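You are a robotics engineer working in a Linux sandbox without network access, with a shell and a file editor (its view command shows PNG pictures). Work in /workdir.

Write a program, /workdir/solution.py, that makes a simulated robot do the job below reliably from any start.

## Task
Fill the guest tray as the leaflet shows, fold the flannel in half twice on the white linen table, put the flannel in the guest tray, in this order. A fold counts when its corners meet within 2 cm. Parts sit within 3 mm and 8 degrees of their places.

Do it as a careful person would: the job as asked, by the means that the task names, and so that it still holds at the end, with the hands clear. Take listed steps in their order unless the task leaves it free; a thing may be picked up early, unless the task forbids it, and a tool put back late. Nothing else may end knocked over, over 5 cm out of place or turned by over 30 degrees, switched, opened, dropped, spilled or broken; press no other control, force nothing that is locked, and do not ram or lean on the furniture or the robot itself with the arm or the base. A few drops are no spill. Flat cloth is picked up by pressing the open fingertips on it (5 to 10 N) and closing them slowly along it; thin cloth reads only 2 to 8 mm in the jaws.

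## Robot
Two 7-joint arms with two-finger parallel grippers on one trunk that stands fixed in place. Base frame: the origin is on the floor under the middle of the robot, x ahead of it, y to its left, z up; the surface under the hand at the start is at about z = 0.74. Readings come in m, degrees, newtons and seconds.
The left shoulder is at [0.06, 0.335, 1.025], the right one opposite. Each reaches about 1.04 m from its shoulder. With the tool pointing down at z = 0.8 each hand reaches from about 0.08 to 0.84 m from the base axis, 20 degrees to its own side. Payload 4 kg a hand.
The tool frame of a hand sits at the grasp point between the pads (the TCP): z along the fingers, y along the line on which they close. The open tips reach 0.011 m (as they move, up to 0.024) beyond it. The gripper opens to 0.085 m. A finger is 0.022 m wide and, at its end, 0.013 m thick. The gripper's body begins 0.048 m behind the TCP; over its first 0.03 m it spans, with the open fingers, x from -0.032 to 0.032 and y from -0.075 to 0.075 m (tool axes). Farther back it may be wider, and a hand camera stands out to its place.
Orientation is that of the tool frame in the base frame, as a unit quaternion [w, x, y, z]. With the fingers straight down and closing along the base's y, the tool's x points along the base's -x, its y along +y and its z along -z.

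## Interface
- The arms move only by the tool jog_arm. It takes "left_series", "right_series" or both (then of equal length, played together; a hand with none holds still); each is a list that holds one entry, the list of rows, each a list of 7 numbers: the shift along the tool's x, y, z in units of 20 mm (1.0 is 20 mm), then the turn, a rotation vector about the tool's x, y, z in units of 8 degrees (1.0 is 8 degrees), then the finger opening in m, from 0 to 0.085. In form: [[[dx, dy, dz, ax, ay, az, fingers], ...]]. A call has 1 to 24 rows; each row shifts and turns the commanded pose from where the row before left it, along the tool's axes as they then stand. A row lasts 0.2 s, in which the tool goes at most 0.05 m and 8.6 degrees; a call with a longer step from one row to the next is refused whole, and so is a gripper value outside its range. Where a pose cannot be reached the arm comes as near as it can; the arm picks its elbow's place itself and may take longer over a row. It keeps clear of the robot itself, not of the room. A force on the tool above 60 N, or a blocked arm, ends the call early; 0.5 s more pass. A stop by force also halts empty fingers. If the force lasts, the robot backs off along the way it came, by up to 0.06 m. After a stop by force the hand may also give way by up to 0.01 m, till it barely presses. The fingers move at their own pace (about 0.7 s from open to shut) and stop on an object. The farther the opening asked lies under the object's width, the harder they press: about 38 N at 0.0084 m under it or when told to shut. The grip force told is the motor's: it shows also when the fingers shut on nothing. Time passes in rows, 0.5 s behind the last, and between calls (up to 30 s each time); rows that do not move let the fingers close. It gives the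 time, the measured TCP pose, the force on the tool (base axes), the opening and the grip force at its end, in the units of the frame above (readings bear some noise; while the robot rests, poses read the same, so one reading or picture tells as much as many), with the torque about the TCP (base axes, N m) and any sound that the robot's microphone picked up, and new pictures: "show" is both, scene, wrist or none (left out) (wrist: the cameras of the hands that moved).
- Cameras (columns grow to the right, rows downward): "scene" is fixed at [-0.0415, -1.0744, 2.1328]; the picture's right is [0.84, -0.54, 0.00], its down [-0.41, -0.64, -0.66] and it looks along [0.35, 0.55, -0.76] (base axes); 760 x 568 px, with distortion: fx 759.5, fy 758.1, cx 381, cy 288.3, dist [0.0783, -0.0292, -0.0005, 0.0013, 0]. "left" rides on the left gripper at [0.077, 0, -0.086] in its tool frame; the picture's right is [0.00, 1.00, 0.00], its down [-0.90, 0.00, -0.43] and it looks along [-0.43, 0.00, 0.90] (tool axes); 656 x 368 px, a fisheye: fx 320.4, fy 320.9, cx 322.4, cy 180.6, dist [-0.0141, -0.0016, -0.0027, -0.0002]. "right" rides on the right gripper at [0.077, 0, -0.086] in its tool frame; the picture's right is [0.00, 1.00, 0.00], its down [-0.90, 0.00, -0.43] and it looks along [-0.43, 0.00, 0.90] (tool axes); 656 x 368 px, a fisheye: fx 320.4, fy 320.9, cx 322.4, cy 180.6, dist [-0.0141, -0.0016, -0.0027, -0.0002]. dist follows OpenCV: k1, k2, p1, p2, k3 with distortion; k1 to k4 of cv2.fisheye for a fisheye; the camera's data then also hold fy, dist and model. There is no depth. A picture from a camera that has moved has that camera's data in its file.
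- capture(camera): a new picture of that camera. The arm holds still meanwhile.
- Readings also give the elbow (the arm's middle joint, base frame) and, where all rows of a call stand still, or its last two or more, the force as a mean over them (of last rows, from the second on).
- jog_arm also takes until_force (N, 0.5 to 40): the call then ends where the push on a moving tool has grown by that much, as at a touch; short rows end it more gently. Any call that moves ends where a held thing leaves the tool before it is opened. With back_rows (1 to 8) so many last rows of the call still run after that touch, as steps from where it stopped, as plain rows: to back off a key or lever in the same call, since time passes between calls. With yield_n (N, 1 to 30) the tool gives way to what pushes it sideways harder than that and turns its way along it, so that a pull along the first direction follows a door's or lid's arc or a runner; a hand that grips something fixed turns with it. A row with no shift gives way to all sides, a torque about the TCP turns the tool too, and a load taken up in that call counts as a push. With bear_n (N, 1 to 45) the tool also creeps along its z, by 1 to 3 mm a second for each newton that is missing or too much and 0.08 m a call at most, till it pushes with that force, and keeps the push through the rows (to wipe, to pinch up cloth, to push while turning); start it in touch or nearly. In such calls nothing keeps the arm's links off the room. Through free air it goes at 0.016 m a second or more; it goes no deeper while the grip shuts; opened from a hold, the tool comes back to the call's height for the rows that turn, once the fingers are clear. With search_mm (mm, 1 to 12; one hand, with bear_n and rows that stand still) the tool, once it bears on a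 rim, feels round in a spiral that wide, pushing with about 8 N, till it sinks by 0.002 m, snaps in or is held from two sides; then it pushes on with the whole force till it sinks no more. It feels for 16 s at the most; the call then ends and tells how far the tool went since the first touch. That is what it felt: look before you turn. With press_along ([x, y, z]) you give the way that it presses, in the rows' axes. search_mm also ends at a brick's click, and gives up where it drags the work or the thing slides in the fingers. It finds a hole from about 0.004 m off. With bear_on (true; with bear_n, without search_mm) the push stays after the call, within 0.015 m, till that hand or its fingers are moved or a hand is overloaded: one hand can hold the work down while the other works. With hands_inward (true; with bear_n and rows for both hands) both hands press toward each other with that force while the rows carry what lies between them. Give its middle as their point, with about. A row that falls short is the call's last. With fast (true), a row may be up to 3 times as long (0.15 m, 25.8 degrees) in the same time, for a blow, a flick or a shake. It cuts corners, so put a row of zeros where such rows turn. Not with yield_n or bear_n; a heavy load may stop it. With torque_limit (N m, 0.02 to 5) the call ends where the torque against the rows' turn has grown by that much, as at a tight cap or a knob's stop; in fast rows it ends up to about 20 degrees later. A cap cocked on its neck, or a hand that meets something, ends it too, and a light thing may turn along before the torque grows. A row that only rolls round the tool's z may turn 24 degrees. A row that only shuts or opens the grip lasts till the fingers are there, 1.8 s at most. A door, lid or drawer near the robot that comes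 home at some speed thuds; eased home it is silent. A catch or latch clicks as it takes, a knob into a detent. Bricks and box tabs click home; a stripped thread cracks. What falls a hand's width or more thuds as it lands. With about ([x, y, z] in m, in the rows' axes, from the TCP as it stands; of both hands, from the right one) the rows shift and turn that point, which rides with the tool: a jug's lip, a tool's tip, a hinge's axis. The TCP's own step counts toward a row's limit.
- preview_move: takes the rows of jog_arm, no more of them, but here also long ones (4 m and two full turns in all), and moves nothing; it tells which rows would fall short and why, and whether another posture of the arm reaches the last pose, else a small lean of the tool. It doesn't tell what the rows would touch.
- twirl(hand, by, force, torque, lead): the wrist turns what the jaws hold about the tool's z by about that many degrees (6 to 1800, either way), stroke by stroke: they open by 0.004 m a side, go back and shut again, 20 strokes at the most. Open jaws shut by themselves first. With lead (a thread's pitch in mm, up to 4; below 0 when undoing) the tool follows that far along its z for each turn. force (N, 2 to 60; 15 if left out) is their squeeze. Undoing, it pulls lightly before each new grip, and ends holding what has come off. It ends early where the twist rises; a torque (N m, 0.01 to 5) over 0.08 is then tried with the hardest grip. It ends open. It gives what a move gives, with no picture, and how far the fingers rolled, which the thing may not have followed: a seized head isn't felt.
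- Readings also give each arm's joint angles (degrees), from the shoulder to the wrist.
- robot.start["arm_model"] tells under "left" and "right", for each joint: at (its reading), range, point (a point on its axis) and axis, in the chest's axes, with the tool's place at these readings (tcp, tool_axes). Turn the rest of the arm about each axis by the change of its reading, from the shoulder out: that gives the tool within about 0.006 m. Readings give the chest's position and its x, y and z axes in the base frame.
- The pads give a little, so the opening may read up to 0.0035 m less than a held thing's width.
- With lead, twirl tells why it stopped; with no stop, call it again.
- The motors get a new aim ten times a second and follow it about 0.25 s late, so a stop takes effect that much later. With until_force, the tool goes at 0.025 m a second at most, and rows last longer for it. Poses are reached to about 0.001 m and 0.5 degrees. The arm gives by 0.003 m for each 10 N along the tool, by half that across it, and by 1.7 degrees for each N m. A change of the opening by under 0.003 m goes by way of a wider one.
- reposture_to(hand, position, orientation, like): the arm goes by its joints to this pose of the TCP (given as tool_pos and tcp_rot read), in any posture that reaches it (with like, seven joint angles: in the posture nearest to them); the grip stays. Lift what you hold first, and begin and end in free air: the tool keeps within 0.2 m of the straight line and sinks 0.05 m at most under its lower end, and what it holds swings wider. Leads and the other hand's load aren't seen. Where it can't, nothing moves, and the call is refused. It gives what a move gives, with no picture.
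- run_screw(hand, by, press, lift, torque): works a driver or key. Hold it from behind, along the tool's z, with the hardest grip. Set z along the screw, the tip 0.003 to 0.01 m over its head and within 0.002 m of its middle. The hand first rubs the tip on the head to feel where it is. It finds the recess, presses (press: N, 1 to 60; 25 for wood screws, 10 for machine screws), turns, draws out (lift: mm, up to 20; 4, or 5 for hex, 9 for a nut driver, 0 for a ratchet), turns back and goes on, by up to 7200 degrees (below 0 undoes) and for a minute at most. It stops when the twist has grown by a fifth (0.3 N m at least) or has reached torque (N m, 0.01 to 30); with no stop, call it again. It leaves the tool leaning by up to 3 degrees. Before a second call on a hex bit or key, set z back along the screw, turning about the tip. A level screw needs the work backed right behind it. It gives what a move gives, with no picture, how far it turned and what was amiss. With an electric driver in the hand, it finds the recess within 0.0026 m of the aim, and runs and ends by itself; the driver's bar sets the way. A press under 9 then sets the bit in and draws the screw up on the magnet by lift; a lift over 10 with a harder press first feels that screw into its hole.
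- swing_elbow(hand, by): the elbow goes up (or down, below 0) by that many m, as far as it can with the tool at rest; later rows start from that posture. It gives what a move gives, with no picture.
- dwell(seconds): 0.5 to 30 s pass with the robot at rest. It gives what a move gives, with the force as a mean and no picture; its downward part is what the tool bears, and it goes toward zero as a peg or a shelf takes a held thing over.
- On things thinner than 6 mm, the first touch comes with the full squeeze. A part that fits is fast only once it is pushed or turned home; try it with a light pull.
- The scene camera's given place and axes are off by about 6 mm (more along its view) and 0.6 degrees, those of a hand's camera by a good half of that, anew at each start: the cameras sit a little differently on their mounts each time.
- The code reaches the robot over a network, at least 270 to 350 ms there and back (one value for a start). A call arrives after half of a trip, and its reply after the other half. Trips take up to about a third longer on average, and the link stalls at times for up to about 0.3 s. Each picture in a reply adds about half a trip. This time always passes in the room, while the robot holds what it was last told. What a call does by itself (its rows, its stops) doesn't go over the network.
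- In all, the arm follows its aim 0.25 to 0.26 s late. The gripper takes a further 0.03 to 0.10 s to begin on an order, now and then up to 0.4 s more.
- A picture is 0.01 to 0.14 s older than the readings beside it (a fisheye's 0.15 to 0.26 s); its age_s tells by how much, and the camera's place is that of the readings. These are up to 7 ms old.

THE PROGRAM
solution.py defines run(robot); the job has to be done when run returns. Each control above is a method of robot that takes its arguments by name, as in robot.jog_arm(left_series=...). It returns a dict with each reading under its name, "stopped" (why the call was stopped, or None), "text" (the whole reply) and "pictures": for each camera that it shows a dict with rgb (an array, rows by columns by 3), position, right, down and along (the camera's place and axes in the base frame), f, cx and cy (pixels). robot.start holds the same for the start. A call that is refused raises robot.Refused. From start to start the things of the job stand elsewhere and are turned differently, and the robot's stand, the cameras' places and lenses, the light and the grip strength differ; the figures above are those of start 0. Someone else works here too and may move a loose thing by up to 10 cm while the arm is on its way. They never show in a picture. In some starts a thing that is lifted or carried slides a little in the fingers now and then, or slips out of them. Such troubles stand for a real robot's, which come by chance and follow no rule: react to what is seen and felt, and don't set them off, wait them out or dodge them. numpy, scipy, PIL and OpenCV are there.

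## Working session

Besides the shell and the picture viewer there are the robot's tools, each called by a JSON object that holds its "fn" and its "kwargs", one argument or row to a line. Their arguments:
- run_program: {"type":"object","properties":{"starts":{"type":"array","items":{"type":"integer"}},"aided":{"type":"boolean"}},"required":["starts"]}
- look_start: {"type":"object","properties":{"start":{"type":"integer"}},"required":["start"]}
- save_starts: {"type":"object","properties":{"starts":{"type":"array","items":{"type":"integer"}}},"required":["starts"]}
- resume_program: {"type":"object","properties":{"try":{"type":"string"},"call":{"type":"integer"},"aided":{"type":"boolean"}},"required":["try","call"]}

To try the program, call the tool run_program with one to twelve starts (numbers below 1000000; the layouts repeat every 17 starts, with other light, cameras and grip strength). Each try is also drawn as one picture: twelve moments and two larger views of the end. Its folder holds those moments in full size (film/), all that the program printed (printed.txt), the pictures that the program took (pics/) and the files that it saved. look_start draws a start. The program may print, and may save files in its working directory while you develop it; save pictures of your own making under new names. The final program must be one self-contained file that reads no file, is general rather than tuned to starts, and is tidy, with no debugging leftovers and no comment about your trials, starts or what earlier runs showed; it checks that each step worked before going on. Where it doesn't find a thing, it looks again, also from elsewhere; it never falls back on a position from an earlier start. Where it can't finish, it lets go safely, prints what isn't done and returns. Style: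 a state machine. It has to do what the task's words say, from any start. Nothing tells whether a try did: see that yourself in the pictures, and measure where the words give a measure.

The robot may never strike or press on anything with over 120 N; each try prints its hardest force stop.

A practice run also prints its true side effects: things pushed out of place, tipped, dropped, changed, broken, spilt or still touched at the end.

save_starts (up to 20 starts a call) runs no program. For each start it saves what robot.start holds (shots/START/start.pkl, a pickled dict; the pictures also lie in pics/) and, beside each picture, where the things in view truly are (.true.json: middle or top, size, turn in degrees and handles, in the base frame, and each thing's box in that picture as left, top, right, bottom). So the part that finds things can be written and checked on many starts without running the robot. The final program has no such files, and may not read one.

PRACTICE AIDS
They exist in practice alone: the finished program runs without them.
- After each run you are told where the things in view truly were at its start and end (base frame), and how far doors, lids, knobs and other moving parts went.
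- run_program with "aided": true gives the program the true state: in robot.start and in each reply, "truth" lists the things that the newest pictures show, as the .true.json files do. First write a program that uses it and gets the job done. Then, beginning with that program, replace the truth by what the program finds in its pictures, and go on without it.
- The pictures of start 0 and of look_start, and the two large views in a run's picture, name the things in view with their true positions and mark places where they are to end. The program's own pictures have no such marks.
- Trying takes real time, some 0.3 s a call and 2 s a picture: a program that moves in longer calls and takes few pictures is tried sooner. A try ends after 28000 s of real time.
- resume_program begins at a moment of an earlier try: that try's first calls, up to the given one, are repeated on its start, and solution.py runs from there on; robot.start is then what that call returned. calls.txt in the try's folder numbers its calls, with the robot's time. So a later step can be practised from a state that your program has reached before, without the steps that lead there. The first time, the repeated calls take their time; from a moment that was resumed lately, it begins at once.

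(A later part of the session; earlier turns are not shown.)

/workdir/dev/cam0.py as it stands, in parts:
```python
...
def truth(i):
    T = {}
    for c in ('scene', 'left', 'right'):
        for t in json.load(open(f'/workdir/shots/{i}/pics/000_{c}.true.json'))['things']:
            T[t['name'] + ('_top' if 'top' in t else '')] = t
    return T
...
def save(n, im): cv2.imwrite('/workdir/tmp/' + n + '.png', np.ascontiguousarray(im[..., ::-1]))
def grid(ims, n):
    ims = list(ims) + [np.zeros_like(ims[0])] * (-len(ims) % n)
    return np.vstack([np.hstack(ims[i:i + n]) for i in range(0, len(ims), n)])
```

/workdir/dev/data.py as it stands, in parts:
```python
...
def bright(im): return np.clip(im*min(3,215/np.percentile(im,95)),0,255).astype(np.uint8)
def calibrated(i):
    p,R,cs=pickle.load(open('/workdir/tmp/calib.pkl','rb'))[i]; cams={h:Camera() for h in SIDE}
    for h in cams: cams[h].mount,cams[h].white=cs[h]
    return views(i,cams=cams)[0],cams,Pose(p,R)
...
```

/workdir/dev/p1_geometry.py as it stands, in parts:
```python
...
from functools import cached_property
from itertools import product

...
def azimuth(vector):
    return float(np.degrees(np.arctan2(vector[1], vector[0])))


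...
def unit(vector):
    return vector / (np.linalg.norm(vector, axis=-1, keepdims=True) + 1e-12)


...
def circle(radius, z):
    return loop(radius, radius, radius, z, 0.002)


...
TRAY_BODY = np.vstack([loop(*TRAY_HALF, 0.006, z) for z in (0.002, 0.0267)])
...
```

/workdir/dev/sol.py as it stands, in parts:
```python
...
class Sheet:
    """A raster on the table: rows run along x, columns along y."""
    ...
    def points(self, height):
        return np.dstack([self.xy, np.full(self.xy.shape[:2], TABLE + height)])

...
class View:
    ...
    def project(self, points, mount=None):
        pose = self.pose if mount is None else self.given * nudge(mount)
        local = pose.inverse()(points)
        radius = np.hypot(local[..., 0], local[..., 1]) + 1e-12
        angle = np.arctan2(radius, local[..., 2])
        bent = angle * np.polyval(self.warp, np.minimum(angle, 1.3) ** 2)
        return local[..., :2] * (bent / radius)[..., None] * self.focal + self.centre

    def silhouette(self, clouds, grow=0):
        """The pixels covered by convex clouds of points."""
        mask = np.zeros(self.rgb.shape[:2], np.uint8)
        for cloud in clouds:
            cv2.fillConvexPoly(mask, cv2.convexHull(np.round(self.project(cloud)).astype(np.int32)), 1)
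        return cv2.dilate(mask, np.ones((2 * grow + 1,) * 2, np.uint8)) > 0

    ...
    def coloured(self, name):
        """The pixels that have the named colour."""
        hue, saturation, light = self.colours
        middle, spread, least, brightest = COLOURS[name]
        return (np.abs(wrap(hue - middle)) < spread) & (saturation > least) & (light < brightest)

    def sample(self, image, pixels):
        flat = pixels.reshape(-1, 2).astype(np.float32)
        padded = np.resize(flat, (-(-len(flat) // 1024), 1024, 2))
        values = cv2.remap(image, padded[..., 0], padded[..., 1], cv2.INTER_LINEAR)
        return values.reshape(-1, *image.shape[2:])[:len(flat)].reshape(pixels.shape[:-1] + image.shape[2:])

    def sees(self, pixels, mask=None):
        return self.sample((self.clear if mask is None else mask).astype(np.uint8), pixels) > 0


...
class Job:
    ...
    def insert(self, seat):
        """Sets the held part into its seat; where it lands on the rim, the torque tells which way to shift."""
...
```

View /workdir/tmp/a.png

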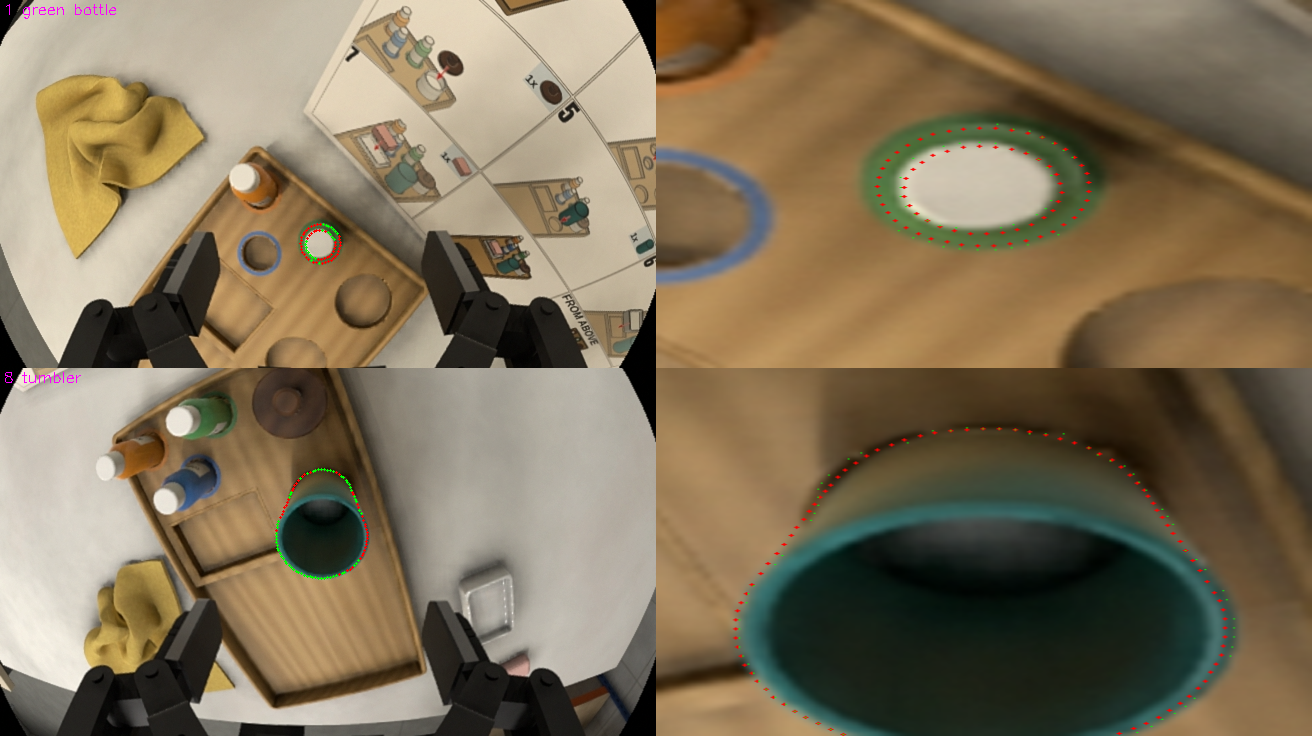

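```bash
cd /workdir
cat dev/lib0.py; for r in 013_start8 009_start14 016_start14; do echo "=== $r"; cat runs/$r/solution.py | head -70; done
```

```text
import time, pickle
import numpy as np, cv2
from scipy.spatial.transform import Rotation as Rot

def quat_to_R(q):
    return Rot.from_quat([q[1], q[2], q[3], q[0]]).as_matrix()
def R_to_quat(R):
    x, y, z, w = Rot.from_matrix(R).as_quat()
    return [float(w), float(x), float(y), float(z)]
DOWN = np.diag([-1., 1., -1.])
def rz(a): return Rot.from_euler('z', a, degrees=True).as_matrix()
def ry(a): return Rot.from_euler('y', a, degrees=True).as_matrix()
def rx(a): return Rot.from_euler('x', a, degrees=True).as_matrix()
def down(yaw=0., pitch=0.):
    "pitch>0 points the fingers forward (away from the camera side)"
    return rz(yaw) @ ry(-pitch) @ DOWN

class Bot:
    def __init__(s, robot):
        s.r = robot; s.last = robot.start; s.grip = {h: min(.085, robot.start[h + '_finger_gap']) for h in ('left', 'right')}
        s.log = []
    def pose(s, h):
        return np.array(s.last[h + '_tool_pos']), quat_to_R(s.last[h + '_tcp_rot'])
    def rows(s, p, R, way, g, step=.04, turn=8.):
        out = []
        for w in way:
            p1, R1 = np.array(w[0], float), w[1]
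            g = w[2] if len(w) > 2 else g
            rv = Rot.from_matrix(R.T @ R1).as_rotvec()
            n = max(1, int(np.ceil(max(np.linalg.norm(p1 - p) / step, np.degrees(np.linalg.norm(rv)) / turn) - 1e-9)))
            d = (p1 - p) / n
            for i in range(n):
                out.append([*(R.T @ d / .02), *(np.degrees(rv) / n / 8), g])
                R = R @ Rot.from_rotvec(rv / n).as_matrix()
            p = p1
        return [[float(v) for v in r] for r in out], g
    def go(s, h, way, step=.04, turn=8., show='none', **kw):
        p, R = s.pose(h)
        rows, s.grip[h] = s.rows(p, R, way, s.grip[h], step, turn)
        for i in range(0, len(rows), 24):
            last = i + 24 >= len(rows)
            s.last = s.r.jog_arm(**{h + '_series': [rows[i:i + 24]]}, **({'show': show} if last and show != 'none' else {}), **kw)
            if s.last['stopped']: print('stopped', s.last['stopped']); break
        p, R = s.pose(h)
        print('t %.1f %s at %s err %s rot %.1f F %s gap %.4f q %s' % (s.last['t'], h, p.round(4), ((p - way[-1][0]) * 1000).round(1), np.degrees(Rot.from_matrix(R.T @ way[-1][1]).magnitude()), s.last[h + '_contact_force'], s.last[h + '_finger_gap'], s.last[h + '_joint angles']))
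        return s.last

def tool(close_dir, tilt=0.):
    """x axis (camera side) toward azimuth close_dir-90...; see yaw: azimuth of the tool's x"""
def T(xaz, tilt=0., taz=None):
    "tool pointing down, its x (camera side) toward azimuth xaz; fingers then leaned by tilt toward azimuth taz"
    R = rz(xaz - 180) @ DOWN
    taz = xaz if taz is None else taz
    ax = np.array([np.sin(np.radians(taz)), -np.cos(np.radians(taz)), 0])
    return Rot.from_rotvec(ax * np.radians(tilt)).as_matrix() @ R

def go2(s, ways, step=.04, turn=8., show='none', **kw):
    hs = list(ways); st = {h: s.pose(h) for h in hs}; rows = {h: [] for h in hs}
    for k in range(len(ways[hs[0]])):
        n = 1
        for h in hs:
            p, R = st[h]; w = ways[h][k]
            n = max(n, int(np.ceil(max(np.linalg.norm(np.array(w[0]) - p) / step, np.degrees(Rot.from_matrix(R.T @ w[1]).magnitude()) / turn) - 1e-9)))
        for h in hs:
            p, R = st[h]; w = ways[h][k]
            if len(w) > 2: s.grip[h] = w[2]
            rv = Rot.from_matrix(R.T @ w[1]).as_rotvec(); d = (np.array(w[0]) - p) / n
            for i in range(n):
                rows[h].append([float(v) for v in [*(R.T @ d / .02), *(np.degrees(rv) / n / 8), s.grip[h]]])
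                R = R @ Rot.from_rotvec(rv / n).as_matrix()
            st[h] = (np.array(w[0], float), R)
    N = len(rows[hs[0]])
    for i in range(0, N, 24):
        last = i + 24 >= N
        s.last = s.r.jog_arm(**{h + '_series': [rows[h][i:i + 24]] for h in hs}, **({'show': show} if last and show != 'none' else {}), **kw)
        if s.last['stopped']: print('stopped', s.last['stopped']); break
    for h in hs: s.say(h, ways[h][-1])
    s.cloth()
    return s.last
def say(s, h, w=None):
    p, R = s.pose(h)
    e = '' if w is None else 'err %s rot %.1f' % (((p - w[0]) * 1000).round(1), np.degrees(Rot.from_matrix(R.T @ w[1]).magnitude()))
    print('t %.1f %s at %s %s F %s gap %.4f gf %.0f q %s' % (s.last['t'], h, p.round(4), e, s.last[h + '_contact_force'], s.last[h + '_finger_gap'], s.last[h + '_gripper_force'], np.round(s.last[h + '_joint angles']).astype(int)))
def things(r):
    t = r.get('truth') or []
    if isinstance(t, dict): t = t['things']
    return {x['name'] + ('_top' if 'top' in x else ''): x for x in t}
def cloth(s, r=None):
    f = things(r or s.last).get('flannel')
    if f: print('    cloth', f['corners'], f['top_z']); s.C = np.array(f['corners'])
def raw(s, rows, **kw):
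    s.last = s.r.jog_arm(**{h + '_series': [[[float(v) for v in x] for x in r]] for h, r in rows.items()}, **kw)
    for h, r in rows.items(): s.grip[h] = r[-1][6]; s.say(h)
    if s.last['stopped']: print('stopped', s.last['stopped'])
    s.cloth()
    return s.last
Bot.go2 = go2; Bot.say = say; Bot.cloth = cloth; Bot.raw = raw

def az(v): return np.degrees(np.arctan2(v[1], v[0]))
def uv(a): return np.array([np.cos(np.radians(a)), np.sin(np.radians(a)), 0.])
UP = np.array([0, 0, 1.])
TIP = .024
def tcp(tip, R): return np.array(tip) - TIP * R[:, 2]
def pinch(s, h, tip, R, opening=.04, f=7, show='none', n=10):
    tip = np.array([tip[0], tip[1], .74])
    s.go2({h: [(tcp(tip + UP * .06, R), R, opening), (tcp(tip + UP * .018, R), R)]})
    s.go2({h: [(tcp(tip - UP * .01, R), R)]}, until_force=3, step=.01)
    pa = [float(v) for v in R.T @ -UP]
    s.raw({h: [[0] * 6 + [opening]] * 2 + [[0] * 6 + [g] for g in np.linspace(opening, 0, n + 1)[1:]] + [[0] * 7] * 2}, bear_n=f, press_along=pa, show=show)
    p, R1 = s.pose(h)
    s.go2({h: [(p + UP * .012, R)]})
Bot.pinch = pinch

def pinch2(s, W, opening=.04, f=7, show='none', n=10, follow=1.):
    "W: hand -> (edge point under the tip's low corner, inward azimuth, R, bite)"
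    tips = {}
    for h, (e, a, R, bite) in W.items():
        low = np.array([e[0], e[1], .74]) + uv(a) * (bite - opening / 2)
        tips[h] = low + R[:, 0] * .011 * (1 if R[2, 0] > .05 else 0)
    s.go2({h: [(tcp(tips[h] + UP * .06, W[h][2]), W[h][2], opening), (tcp(tips[h] + UP * .012, W[h][2]), W[h][2])] for h in W})
    for h, (e, a, R, bite) in W.items():
        s.go2({h: [(tcp(tips[h] - UP * .01, R), R)]}, until_force=2.5, step=.01)
        pa = [float(v) for v in R.T @ -UP]
        d = R.T @ uv(a) * follow * opening / 2 / n / .02
        s.raw({h: [[0] * 6 + [opening]] * 2 + [[*d, 0, 0, 0, g] for g in np.linspace(opening, 0, n + 1)[1:]] + [[0] * 7] * 3}, bear_n=f, press_along=pa, show=show)
Bot.pinch2 = pinch2
=== 013_start8
import time, pickle
import numpy as np, cv2
from scipy.spatial.transform import Rotation as Rot

def quat_to_R(q):
    return Rot.from_quat([q[1], q[2], q[3], q[0]]).as_matrix()
def R_to_quat(R):
    x, y, z, w = Rot.from_matrix(R).as_quat()
    return [float(w), float(x), float(y), float(z)]
DOWN = np.diag([-1., 1., -1.])
def rz(a): return Rot.from_euler('z', a, degrees=True).as_matrix()
def ry(a): return Rot.from_euler('y', a, degrees=True).as_matrix()
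def rx(a): return Rot.from_euler('x', a, degrees=True).as_matrix()
def down(yaw=0., pitch=0.):
    "pitch>0 points the fingers forward (away from the camera side)"
    return rz(yaw) @ ry(-pitch) @ DOWN

class Bot:
    def __init__(s, robot):
        s.r = robot; s.last = robot.start; s.grip = {h: min(.085, robot.start[h + '_finger_gap']) for h in ('left', 'right')}
        s.log = []
    def pose(s, h):
        return np.array(s.last[h + '_tool_pos']), quat_to_R(s.last[h + '_tcp_rot'])
    def rows(s, p, R, way, g, step=.04, turn=8.):
        out = []
        for w in way:
            p1, R1 = np.array(w[0], float), w[1]
            g = w[2] if len(w) > 2 else g
            rv = Rot.from_matrix(R.T @ R1).as_rotvec()
            n = max(1, int(np.ceil(max(np.linalg.norm(p1 - p) / step, np.degrees(np.linalg.norm(rv)) / turn) - 1e-9)))
            d = (p1 - p) / n
            for i in range(n):
                out.append([*(R.T @ d / .02), *(np.degrees(rv) / n / 8), g])
                R = R @ Rot.from_rotvec(rv / n).as_matrix()
            p = p1
        return [[float(v) for v in r] for r in out], g
    def go(s, h, way, step=.04, turn=8., show='none', **kw):
        p, R = s.pose(h)
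        rows, s.grip[h] = s.rows(p, R, way, s.grip[h], step, turn)
        for i in range(0, len(rows), 24):
            last = i + 24 >= len(rows)
            s.last = s.r.jog_arm(**{h + '_series': [rows[i:i + 24]]}, **({'show': show} if last and show != 'none' else {}), **kw)
            if s.last['stopped']: print('stopped', s.last['stopped']); break
        p, R = s.pose(h)
        print('t %.1f %s at %s err %s rot %.1f F %s gap %.4f q %s' % (s.last['t'], h, p.round(4), ((p - way[-1][0]) * 1000).round(1), np.degrees(Rot.from_matrix(R.T @ way[-1][1]).magnitude()), s.last[h + '_contact_force'], s.last[h + '_finger_gap'], s.last[h + '_joint angles']))
        return s.last

def tool(close_dir, tilt=0.):
    """x axis (camera side) toward azimuth close_dir-90...; see yaw: azimuth of the tool's x"""
def T(xaz, tilt=0., taz=None):
    "tool pointing down, its x (camera side) toward azimuth xaz; fingers then leaned by tilt toward azimuth taz"
    R = rz(xaz - 180) @ DOWN
    taz = xaz if taz is None else taz
    ax = np.array([np.sin(np.radians(taz)), -np.cos(np.radians(taz)), 0])
    return Rot.from_rotvec(ax * np.radians(tilt)).as_matrix() @ R

def go2(s, ways, step=.04, turn=8., show='none', **kw):
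    hs = list(ways); st = {h: s.pose(h) for h in hs}; rows = {h: [] for h in hs}
    for k in range(len(ways[hs[0]])):
        n = 1
        for h in hs:
            p, R = st[h]; w = ways[h][k]
            n = max(n, int(np.ceil(max(np.linalg.norm(np.array(w[0]) - p) / step, np.degrees(Rot.from_matrix(R.T @ w[1]).magnitude()) / turn) - 1e-9)))
        for h in hs:
            p, R = st[h]; w = ways[h][k]
            if len(w) > 2: s.grip[h] = w[2]
            rv = Rot.from_matrix(R.T @ w[1]).as_rotvec(); d = (np.array(w[0]) - p) / n
            for i in range(n):
                rows[h].append([float(v) for v in [*(R.T @ d / .02), *(np.degrees(rv) / n / 8), s.grip[h]]])
                R = R @ Rot.from_rotvec(rv / n).as_matrix()
=== 009_start14
import time, pickle
import numpy as np, cv2
from scipy.spatial.transform import Rotation as Rot

def quat_to_R(q):
    return Rot.from_quat([q[1], q[2], q[3], q[0]]).as_matrix()
def R_to_quat(R):
    x, y, z, w = Rot.from_matrix(R).as_quat()
    return [float(w), float(x), float(y), float(z)]
DOWN = np.diag([-1., 1., -1.])
def rz(a): return Rot.from_euler('z', a, degrees=True).as_matrix()
def ry(a): return Rot.from_euler('y', a, degrees=True).as_matrix()
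def rx(a): return Rot.from_euler('x', a, degrees=True).as_matrix()
def down(yaw=0., pitch=0.):
    "pitch>0 points the fingers forward (away from the camera side)"
    return rz(yaw) @ ry(-pitch) @ DOWN

class Bot:
    def __init__(s, robot):
        s.r = robot; s.last = robot.start; s.grip = {h: min(.085, robot.start[h + '_finger_gap']) for h in ('left', 'right')}
        s.log = []
    def pose(s, h):
        return np.array(s.last[h + '_tool_pos']), quat_to_R(s.last[h + '_tcp_rot'])
    def rows(s, p, R, way, g, step=.04, turn=8.):
        out = []
        for w in way:
            p1, R1 = np.array(w[0], float), w[1]
            g = w[2] if len(w) > 2 else g
            rv = Rot.from_matrix(R.T @ R1).as_rotvec()
            n = max(1, int(np.ceil(max(np.linalg.norm(p1 - p) / step, np.degrees(np.linalg.norm(rv)) / turn) - 1e-9)))
            d = (p1 - p) / n
            for i in range(n):
                out.append([*(R.T @ d / .02), *(np.degrees(rv) / n / 8), g])
                R = R @ Rot.from_rotvec(rv / n).as_matrix()
            p = p1
        return [[float(v) for v in r] for r in out], g
    def go(s, h, way, step=.04, turn=8., show='none', **kw):
        p, R = s.pose(h)
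        rows, s.grip[h] = s.rows(p, R, way, s.grip[h], step, turn)
        for i in range(0, len(rows), 24):
            last = i + 24 >= len(rows)
            s.last = s.r.jog_arm(**{h + '_series': [rows[i:i + 24]]}, **({'show': show} if last and show != 'none' else {}), **kw)
            if s.last['stopped']: print('stopped', s.last['stopped']); break
        p, R = s.pose(h)
        print('t %.1f %s at %s err %s rot %.1f F %s gap %.4f q %s' % (s.last['t'], h, p.round(4), ((p - way[-1][0]) * 1000).round(1), np.degrees(Rot.from_matrix(R.T @ way[-1][1]).magnitude()), s.last[h + '_contact_force'], s.last[h + '_finger_gap'], s.last[h + '_joint angles']))
        return s.last

def tool(close_dir, tilt=0.):
    """x axis (camera side) toward azimuth close_dir-90...; see yaw: azimuth of the tool's x"""
def T(xaz, tilt=0., taz=None):
    "tool pointing down, its x (camera side) toward azimuth xaz; fingers then leaned by tilt toward azimuth taz"
    R = rz(xaz - 180) @ DOWN
    taz = xaz if taz is None else taz
    ax = np.array([np.sin(np.radians(taz)), -np.cos(np.radians(taz)), 0])
    return Rot.from_rotvec(ax * np.radians(tilt)).as_matrix() @ R

def go2(s, ways, step=.04, turn=8., show='none', **kw):
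    hs = list(ways); st = {h: s.pose(h) for h in hs}; rows = {h: [] for h in hs}
    for k in range(len(ways[hs[0]])):
        n = 1
        for h in hs:
            p, R = st[h]; w = ways[h][k]
            n = max(n, int(np.ceil(max(np.linalg.norm(np.array(w[0]) - p) / step, np.degrees(Rot.from_matrix(R.T @ w[1]).magnitude()) / turn) - 1e-9)))
        for h in hs:
            p, R = st[h]; w = ways[h][k]
            if len(w) > 2: s.grip[h] = w[2]
            rv = Rot.from_matrix(R.T @ w[1]).as_rotvec(); d = (np.array(w[0]) - p) / n
            for i in range(n):
                rows[h].append([float(v) for v in [*(R.T @ d / .02), *(np.degrees(rv) / n / 8), s.grip[h]]])
                R = R @ Rot.from_rotvec(rv / n).as_matrix()
=== 016_start14
import time, pickle
import numpy as np, cv2
from scipy.spatial.transform import Rotation as Rot

def quat_to_R(q):
    return Rot.from_quat([q[1], q[2], q[3], q[0]]).as_matrix()
def R_to_quat(R):
    x, y, z, w = Rot.from_matrix(R).as_quat()
    return [float(w), float(x), float(y), float(z)]
DOWN = np.diag([-1., 1., -1.])
def rz(a): return Rot.from_euler('z', a, degrees=True).as_matrix()
def ry(a): return Rot.from_euler('y', a, degrees=True).as_matrix()
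def rx(a): return Rot.from_euler('x', a, degrees=True).as_matrix()
def down(yaw=0., pitch=0.):
    "pitch>0 points the fingers forward (away from the camera side)"
    return rz(yaw) @ ry(-pitch) @ DOWN

class Bot:
    def __init__(s, robot):
        s.r = robot; s.last = robot.start; s.grip = {h: min(.085, robot.start[h + '_finger_gap']) for h in ('left', 'right')}
        s.log = []
    def pose(s, h):
        return np.array(s.last[h + '_tool_pos']), quat_to_R(s.last[h + '_tcp_rot'])
    def rows(s, p, R, way, g, step=.04, turn=8.):
        out = []
        for w in way:
            p1, R1 = np.array(w[0], float), w[1]
            g = w[2] if len(w) > 2 else g
            rv = Rot.from_matrix(R.T @ R1).as_rotvec()
            n = max(1, int(np.ceil(max(np.linalg.norm(p1 - p) / step, np.degrees(np.linalg.norm(rv)) / turn) - 1e-9)))
            d = (p1 - p) / n
            for i in range(n):
                out.append([*(R.T @ d / .02), *(np.degrees(rv) / n / 8), g])
                R = R @ Rot.from_rotvec(rv / n).as_matrix()
            p = p1
        return [[float(v) for v in r] for r in out], g
    def go(s, h, way, step=.04, turn=8., show='none', **kw):
        p, R = s.pose(h)
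        rows, s.grip[h] = s.rows(p, R, way, s.grip[h], step, turn)
        for i in range(0, len(rows), 24):
            last = i + 24 >= len(rows)
            s.last = s.r.jog_arm(**{h + '_series': [rows[i:i + 24]]}, **({'show': show} if last and show != 'none' else {}), **kw)
            if s.last['stopped']: print('stopped', s.last['stopped']); break
        p, R = s.pose(h)
        print('t %.1f %s at %s err %s rot %.1f F %s gap %.4f q %s' % (s.last['t'], h, p.round(4), ((p - way[-1][0]) * 1000).round(1), np.degrees(Rot.from_matrix(R.T @ way[-1][1]).magnitude()), s.last[h + '_contact_force'], s.last[h + '_finger_gap'], s.last[h + '_joint angles']))
        return s.last

def tool(close_dir, tilt=0.):
    """x axis (camera side) toward azimuth close_dir-90...; see yaw: azimuth of the tool's x"""
def T(xaz, tilt=0., taz=None):
    "tool pointing down, its x (camera side) toward azimuth xaz; fingers then leaned by tilt toward azimuth taz"
    R = rz(xaz - 180) @ DOWN
    taz = xaz if taz is None else taz
    ax = np.array([np.sin(np.radians(taz)), -np.cos(np.radians(taz)), 0])
    return Rot.from_rotvec(ax * np.radians(tilt)).as_matrix() @ R

def go2(s, ways, step=.04, turn=8., show='none', **kw):
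    hs = list(ways); st = {h: s.pose(h) for h in hs}; rows = {h: [] for h in hs}
    for k in range(len(ways[hs[0]])):
        n = 1
        for h in hs:
            p, R = st[h]; w = ways[h][k]
            n = max(n, int(np.ceil(max(np.linalg.norm(np.array(w[0]) - p) / step, np.degrees(Rot.from_matrix(R.T @ w[1]).magnitude()) / turn) - 1e-9)))
        for h in hs:
            p, R = st[h]; w = ways[h][k]
            if len(w) > 2: s.grip[h] = w[2]
            rv = Rot.from_matrix(R.T @ w[1]).as_rotvec(); d = (np.array(w[0]) - p) / n
            for i in range(n):
                rows[h].append([float(v) for v in [*(R.T @ d / .02), *(np.degrees(rv) / n / 8), s.grip[h]]])
                R = R @ Rot.from_rotvec(rv / n).as_matrix()
```

```bash
cd /workdir && for r in 013_start8 009_start14 016_start14; do echo "=== $r"; sed -n '/^def run/,$p' runs/$r/solution.py; done
```

```text
=== 013_start8
def run(robot):
    b = Bot(robot); b.cloth(robot.start)
    C, A = b.C[0], b.C[1]
    RR, RL = T(90, 20), T(-90, 20)
    b.go2({'left': [([.45, .2, 1.0], T(225, 10)), ([.42, .22, .9], RL, .04)], 'right': [([.35, -.5, 1.0], T(270)), ([.4, -.3, 1.0], T(0))]})
    b.go2({'right': [([.42, -.08, .9], RR, .04)]})
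    b.pinch2({'right': (A[:2] + [-.004, .012], 0, RR, .022), 'left': (C[:2] - [.004, .004], 0, RL, .024)}, show='wrist')
    yc = .21
    def at(x, z, w, pitch=0, g=None, dy=0):
        rr, rl = ry(-pitch) @ RR, ry(-pitch) @ RL
        e = () if g is None else (g,)
        return (tcp([x, yc - w + dy, .744 + z], rr), rr) + e, (tcp([x, yc + w + dy, .744 + z], rl), rl) + e
    def path(*ws, **kw): return b.go2({'right': [at(*w)[0] for w in ws], 'left': [at(*w)[1] for w in ws]}, **kw)
    w = (C[1] - A[1]) / 2 - .018
    path((.43, .08, w, 0, None, -.11), (.42, .2, w, 0, None, -.05), (.36, .29, w), step=.025)
    path((.36, .29, .14), step=.004, until_force=2, show='both')
    w = (b.pose('left')[0][1] - b.pose('right')[0][1]) / 2 - .024 * np.sin(np.radians(20)); print('w', w)
    path((.30, .28, w), (.295, .06, w), (.35, .03, w), step=.03, show='scene')
    path((.5, .02, w, 5), (.625, .012, w, 10), step=.025, show='both')
    path((.635, .012, w, 10, .04), (.65, .014, w, 10, .07), (.66, .018, w, 10, .085), (.655, .07, w, 10, .085), step=.01)
    b.go2({'left': [([.54, yc, .98], T(0, 20), .085)], 'right': [([.4, -.2, .95], T(90), .085)]}, show='both')
=== 009_start14
def run(robot):
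    b = Bot(robot)
    RR, RL = T(90, 20), T(-90, 20)
    A, C = np.array([.412, .173]), np.array([.405, .440])
    b.go2({'left': [([.42, .44, .9], RL, .04)], 'right': [([.42, .15, .9], RR, .04)]})
    b.pinch2({'right': (A + [0, .008], 0, RR, .02), 'left': (C - [0, .008], 0, RL, .02)}, show='wrist')
    def at(u, z, pitch=0, g=None):
        rr, rl = ry(-pitch) @ RR, ry(-pitch) @ RL
        e = () if g is None else (g,)
        return (tcp([A[0] + u, A[1] + .018, .744 + z], rr), rr) + e, (tcp([C[0] + u, C[1] - .018, .744 + z], rl), rl) + e
    def path(*ws, **kw): return b.go2({'right': [at(*w)[0] for w in ws], 'left': [at(*w)[1] for w in ws]}, **kw)
    path((.025, .03), (.07, .07), (.13, .085), step=.02, show='both')
    path((.20, .07), (.24, .035), step=.02, show='both')
    path((.25, .012), step=.01, show='both')
    path((.26, .012, 0, .04), (.275, .012, 0, .07), (.28, .012, 0, .085), (.28, .06, 0, .085), step=.01, show='both')
    b.go2({'left': [([.60, .30, .93], T(0, 20), .085)], 'right': [([.4, -.1, .95], T(90), .085)]}, show='both')
=== 016_start14
def run(robot):
    b = Bot(robot)
    def go(*ws, **kw): return b.go2({'left': [(tcp([w[0], w[1], .742 + w[2]], w[3]), w[3]) + tuple(w[4:]) for w in ws]}, **kw)
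    R = T(0, 0)
    M = np.array([.608, .311])
    op = .06
    go((*M, .08, R, op), (*M, .02, R))
    go((*M, -.01, R), until_force=2.5, step=.01)
    squeeze(b, op, 14, 9)
    R = T(90)
    go((*M, .05, T(0)), (*M, .17, T(0)), (.29, .3, .17, R), (.29, .3, .05, R), step=.03, show='both')
    L = T(90, 30, 180)
    go((.35, .3, .035, L), (.42, .3, .025, L), step=.02, show='both')
    go((.54, .3, .02, L), step=.02, show='both')
    go((.542, .3, .025, L, .03), (.58, .3, .03, L, .035), (.58, .3, .09, T(90, 15, 180), .085), step=.01)
    go((.47, .3, .12, T(90, 20)), show='both')
    C = b.C.mean(0)
    go((.47, .30, .06, T(135, 0)), show='wrist')
    go((.45, .30, .06, T(180, 0)), show='wrist')
    R = T(180)
    M = C[:2] + [.012, 0]
    go((*M, .03, R))
    go((*M, -.01, R), until_force=2.5, step=.01)
    squeeze(b, .085, 18, 9, show='both')
    go((*M, .04, R), (*M, .11, R), step=.02, show='both')
    G = np.array([.507 + .012, -.034])
    go((*G, .11, R), (*G, .05, R), step=.03, show='both')
    go((*G, .0, R), until_force=2.5, step=.01, show='wrist')
    b.raw({'left': [[0] * 6 + [g] for g in np.linspace(.025, .085, 14)] + [[0] * 6 + [.085]] * 2}, bear_n=4, show='wrist')
    go((*G, .12, R), step=.02, show='both')
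```

```bash
cd /workdir && cat > tmp/t12.py <<'E'
import sys; sys.path.insert(0,'dev')
from data import *
ims=[]
for i in range(17):
    V,cams,T=calibrated(i); t=truth(i)['flannel']; c=np.array(t['centre'])
    vs=[v for k,v in V.items() if k[1]=='l'][:2]
    v=vs[0]
    sh=Sheet(c[:2]-.17,c[:2]+.17,0.34/260)
    pix=v.project(sh.points(0.004)); im=v.sample(bright(v.rgb),pix)[:260,:260][::-1,::-1].copy()
    cv2.putText(im,f'{i} x{c[0]:.2f} y{c[1]:.2f} e{truth(i)["white linen table_top"]["top"][0]-.35:.3f}',(3,14),0,.45,(255,0,255),1); ims.append(im)
print(list(V))
save('a',grid(ims,6))
E
python3 tmp/t12.py
```

```text
[('start', 'l'), ('start', 'r'), ('s1', 'r'), ('s1', 'l'), ('s2', 'r'), ('s2', 'l'), ('s3', 'r'), ('tray0', 'l'), ('tray1', 'l'), ('tray0', 'r'), ('tray1', 'r')]
```

View /workdir/tmp/a.png

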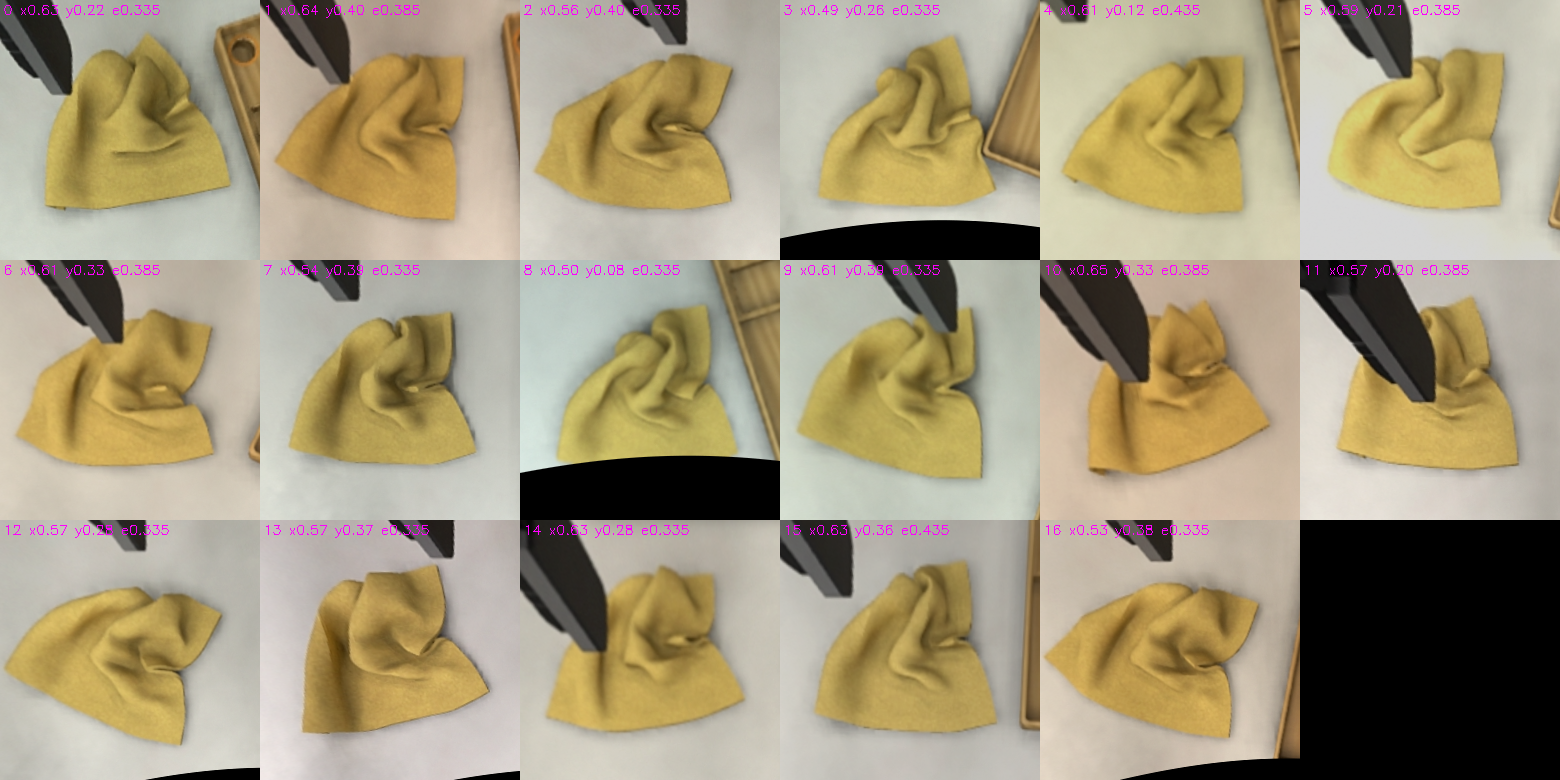

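```bash
cd /workdir && git mv 2>/dev/null; mv dev/p6_motion.py dev/p7_motion.py; mv dev/p5_scene.py dev/p6_scene.py; cat > dev/p5_cloth.py <<'E'


# ---------------------------------------------------------------------------
# Seeing the flannel
# ---------------------------------------------------------------------------

FLANNEL, LAYER = 0.267, 0.0033


def flannel_outline(views, region, others, height):
    """The flannel's outline on the plane at `height`, anticlockwise; None if it isn't seen.

    `others` are clouds that are not part of it and may hide it.
    """
    sheet = Sheet(*region, 0.0015)
    least, hits = np.full(sheet.xy.shape[:2], np.inf), 0
    for view in views:
        pixels = view.project(sheet.points(height))
        seen = view.sees(pixels, view.clear & ~view.silhouette(others, 2))
        tones = view.sample(view.tones, pixels)
        least = np.where(seen, np.minimum(least, tones[..., 2] / (tones[..., 0] + 0.1)), least)
        hits = hits | seen & view.sees(pixels, view.coloured("yellow"))
    least[np.isinf(least)] = 0
    if np.sum(hits) * sheet.cell ** 2 < 0.004:
        return None
    mask = (least > 0.55 * np.median(least[hits])).astype(np.uint8)
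    _, labels = cv2.connectedComponents(cv2.morphologyEx(mask, cv2.MORPH_OPEN, np.ones((3, 3), np.uint8)))
    patch = labels == np.argmax(np.bincount(labels[hits], labels[hits] > 0))
    cells = max(cv2.findContours(patch.astype(np.uint8), cv2.RETR_EXTERNAL, cv2.CHAIN_APPROX_NONE)[0], key=len)[:, 0]
    line = sheet.xy[cells[:, 1], cells[:, 0]]
    return line if cv2.contourArea(line.astype(np.float32), oriented=True) > 0 else line[::-1]


def leftward(vector):
    """The unit vector a quarter turn to the left of a vector in the plane."""
    return unit(vector[..., ::-1] * [-1, 1])


def nearest_hem(outline):
    """The corners (right and left) at the ends of the stretch that looks most like a hem facing the robot."""
    back, ahead = (unit(np.roll(outline, shift, axis=0) - outline) for shift in (18, -18))
    angles = np.degrees(np.arccos(np.sum(back * ahead, axis=1)))
    hull = cv2.convexHull(outline.astype(np.float32), returnPoints=False)[:, 0]
    corners = [i for i in hull if angles[i] <= min(angles[j] for j in hull
                                                   if np.linalg.norm(outline[i] - outline[j]) < 0.03)]

    def price(right, left):
        chord = outline[right] - outline[left]
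        stretch = np.roll(outline, -left, axis=0)[:(right - left) % len(outline) + 1]
        bulge = np.abs((stretch - outline[left]) @ leftward(chord)).max()
        return ((max(angles[right], 90) + max(angles[left], 90)) / 40 + bulge / 0.02
                + abs(np.linalg.norm(chord) - FLANNEL) / 0.04 + (azimuth(leftward(chord)) / 50) ** 2)

    right, left = min(permutations(corners, 2), key=lambda pair: price(*pair))
    return {"right": outline[right], "left": outline[left]}


class Quad:
    """The four straight sides that fit an outline: near, right, far and left, as the robot sees them."""

    def __init__(self, outline):
        corners = cv2.boxPoints(cv2.minAreaRect(outline.astype(np.float32))).astype(float)
        corners = corners[np.argsort([azimuth(corner - corners.mean(0)) for corner in corners])]
        corners = np.roll(corners, -np.argmin((corners + np.roll(corners, -1, axis=0))[:, 0]), axis=0)
        for _ in range(3):
            normals = leftward(np.roll(corners, -1, axis=0) - corners)
            side_of = np.argmin(np.abs(np.einsum("nsk,sk->ns", outline[:, None] - corners, normals)), axis=1)
            lines = [cv2.fitLine(np.vstack([outline[side_of == s], corners[s], corners[(s + 1) % 4]]).astype(np.float32)
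                                 * 1000, cv2.DIST_HUBER, 0, 0.01, 0.01)[:, 0] for s in range(4)]
            lines = [np.cross([x / 1000, y / 1000, 1], [dx, dy, 0]) for dx, dy, x, y in lines]
            meetings = np.cross(np.roll(lines, 1, axis=0), lines)
            corners = meetings[:, :2] / meetings[:, 2:]
        self.corners = corners          # near left, near right, far right, far left
        self.centre = corners.mean(0)
        self.sides = np.linalg.norm(np.roll(corners, -1, axis=0) - corners, axis=1)
        self.yaw = azimuth(corners[2] + corners[3] - corners[0] - corners[1])
        self.tips = outline[np.argmax(outline @ unit(corners - self.centre).T, axis=0)]
        self.bluntness = np.linalg.norm(self.tips - corners, axis=1).max()
        self.raggedness = max(abs(cv2.pointPolygonTest(corners.astype(np.float32), tuple(point), True))
                              for point in outline)
E
sed -i 's/from itertools import product/from itertools import permutations, product/' dev/p1_geometry.py; cat dev/build.sh; sh dev/build.sh dev/x_log.py; cat > tmp/t12.py <<'E'
import sys; sys.path.insert(0,'dev')
from data import *
ims=[]
for i in range(17):
    V,cams,T=calibrated(i); t=truth(i)['flannel']; c=np.array(t['centre']); e=truth(i)["white linen table_top"]["top"][0]-.35
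    vs=[V['s1','l'],V['s2','l']]
    t0=time.time(); o=flannel_outline(vs,((e,-.6),(e+.46,.75)),[T(TRAY_BODY)],0.003); h=nearest_hem(o); q=Quad(o)
    v=vs[1]; sh=Sheet(c[:2]-.17,c[:2]+.17,0.34/260)
    pix=v.project(sh.points(0.003)); im=v.sample(bright(v.rgb),pix)[:260,:260].copy()
    to=lambda p:tuple(np.round((p-sh.low)/sh.cell).astype(int)[::-1].tolist())
    for p in o[::3]: cv2.circle(im,to(p),0,(255,0,0),-1)
    for k,p in h.items(): cv2.circle(im,to(p),4,(0,0,255) if k=='left' else (0,160,0),1)
    im=im[::-1,::-1].copy()
    cv2.putText(im,f'{i} {np.linalg.norm(h["left"]-h["right"]):.3f} {azimuth(leftward(h["right"]-h["left"])):.0f} t{time.time()-t0:.1f}',(3,14),0,.45,(255,0,255),1); ims.append(im)
save('a',grid(ims,6))
E
python3 tmp/t12.py
```

```text
cd /workdir && cat dev/p[1-9]_*.py > dev/sol.py && cat dev/sol.py $1 > solution.pybash:  4471 Killed                     python3 tmp/t12.py
```

View /workdir/tmp/a.png

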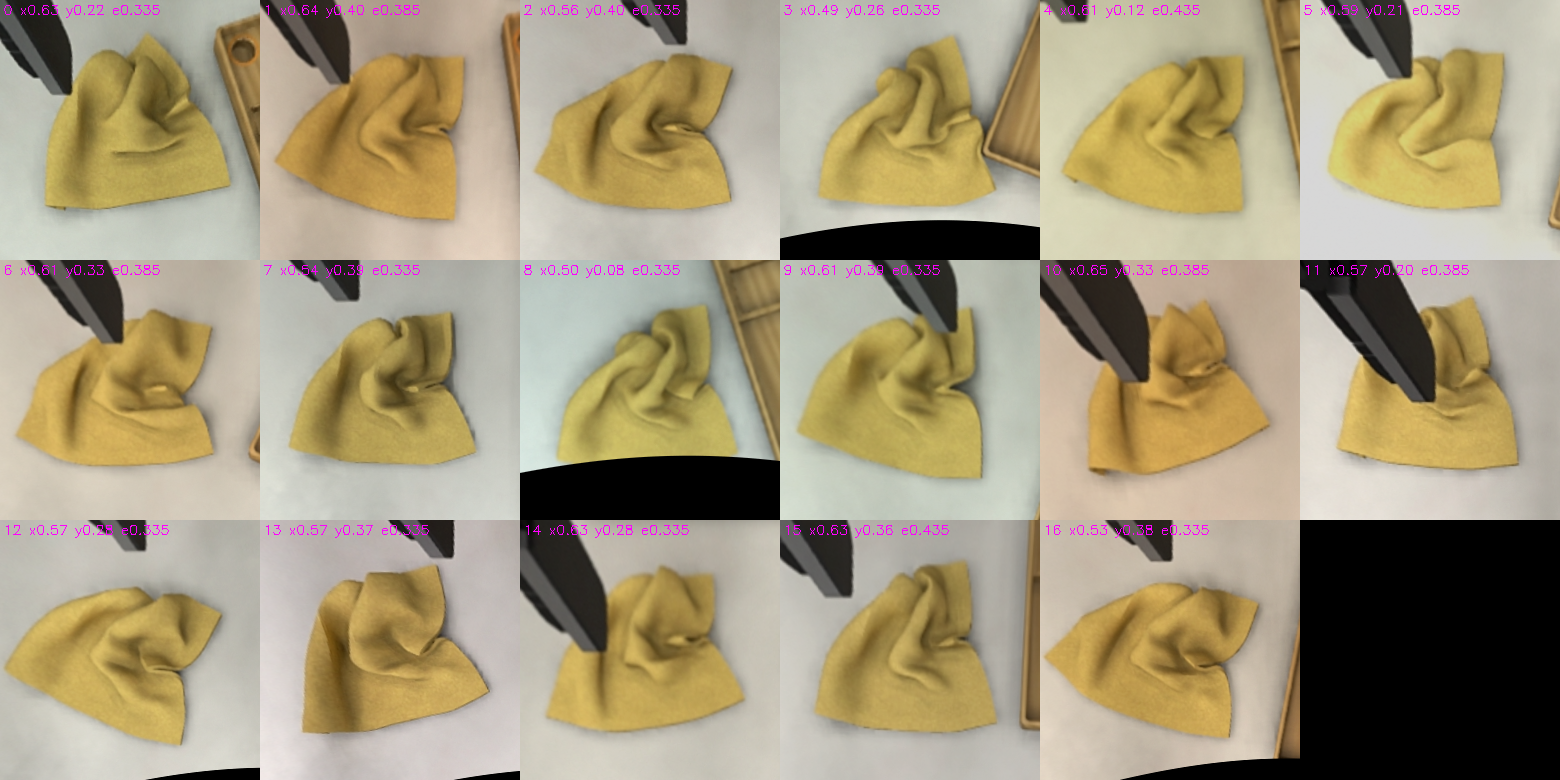

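```bash
cd /workdir && sed -i 's/np.inf), 0$/np.inf), False/' dev/p5_cloth.py && sh dev/build.sh dev/x_log.py && python3 tmp/t12.py
```

```text
(no output)
```

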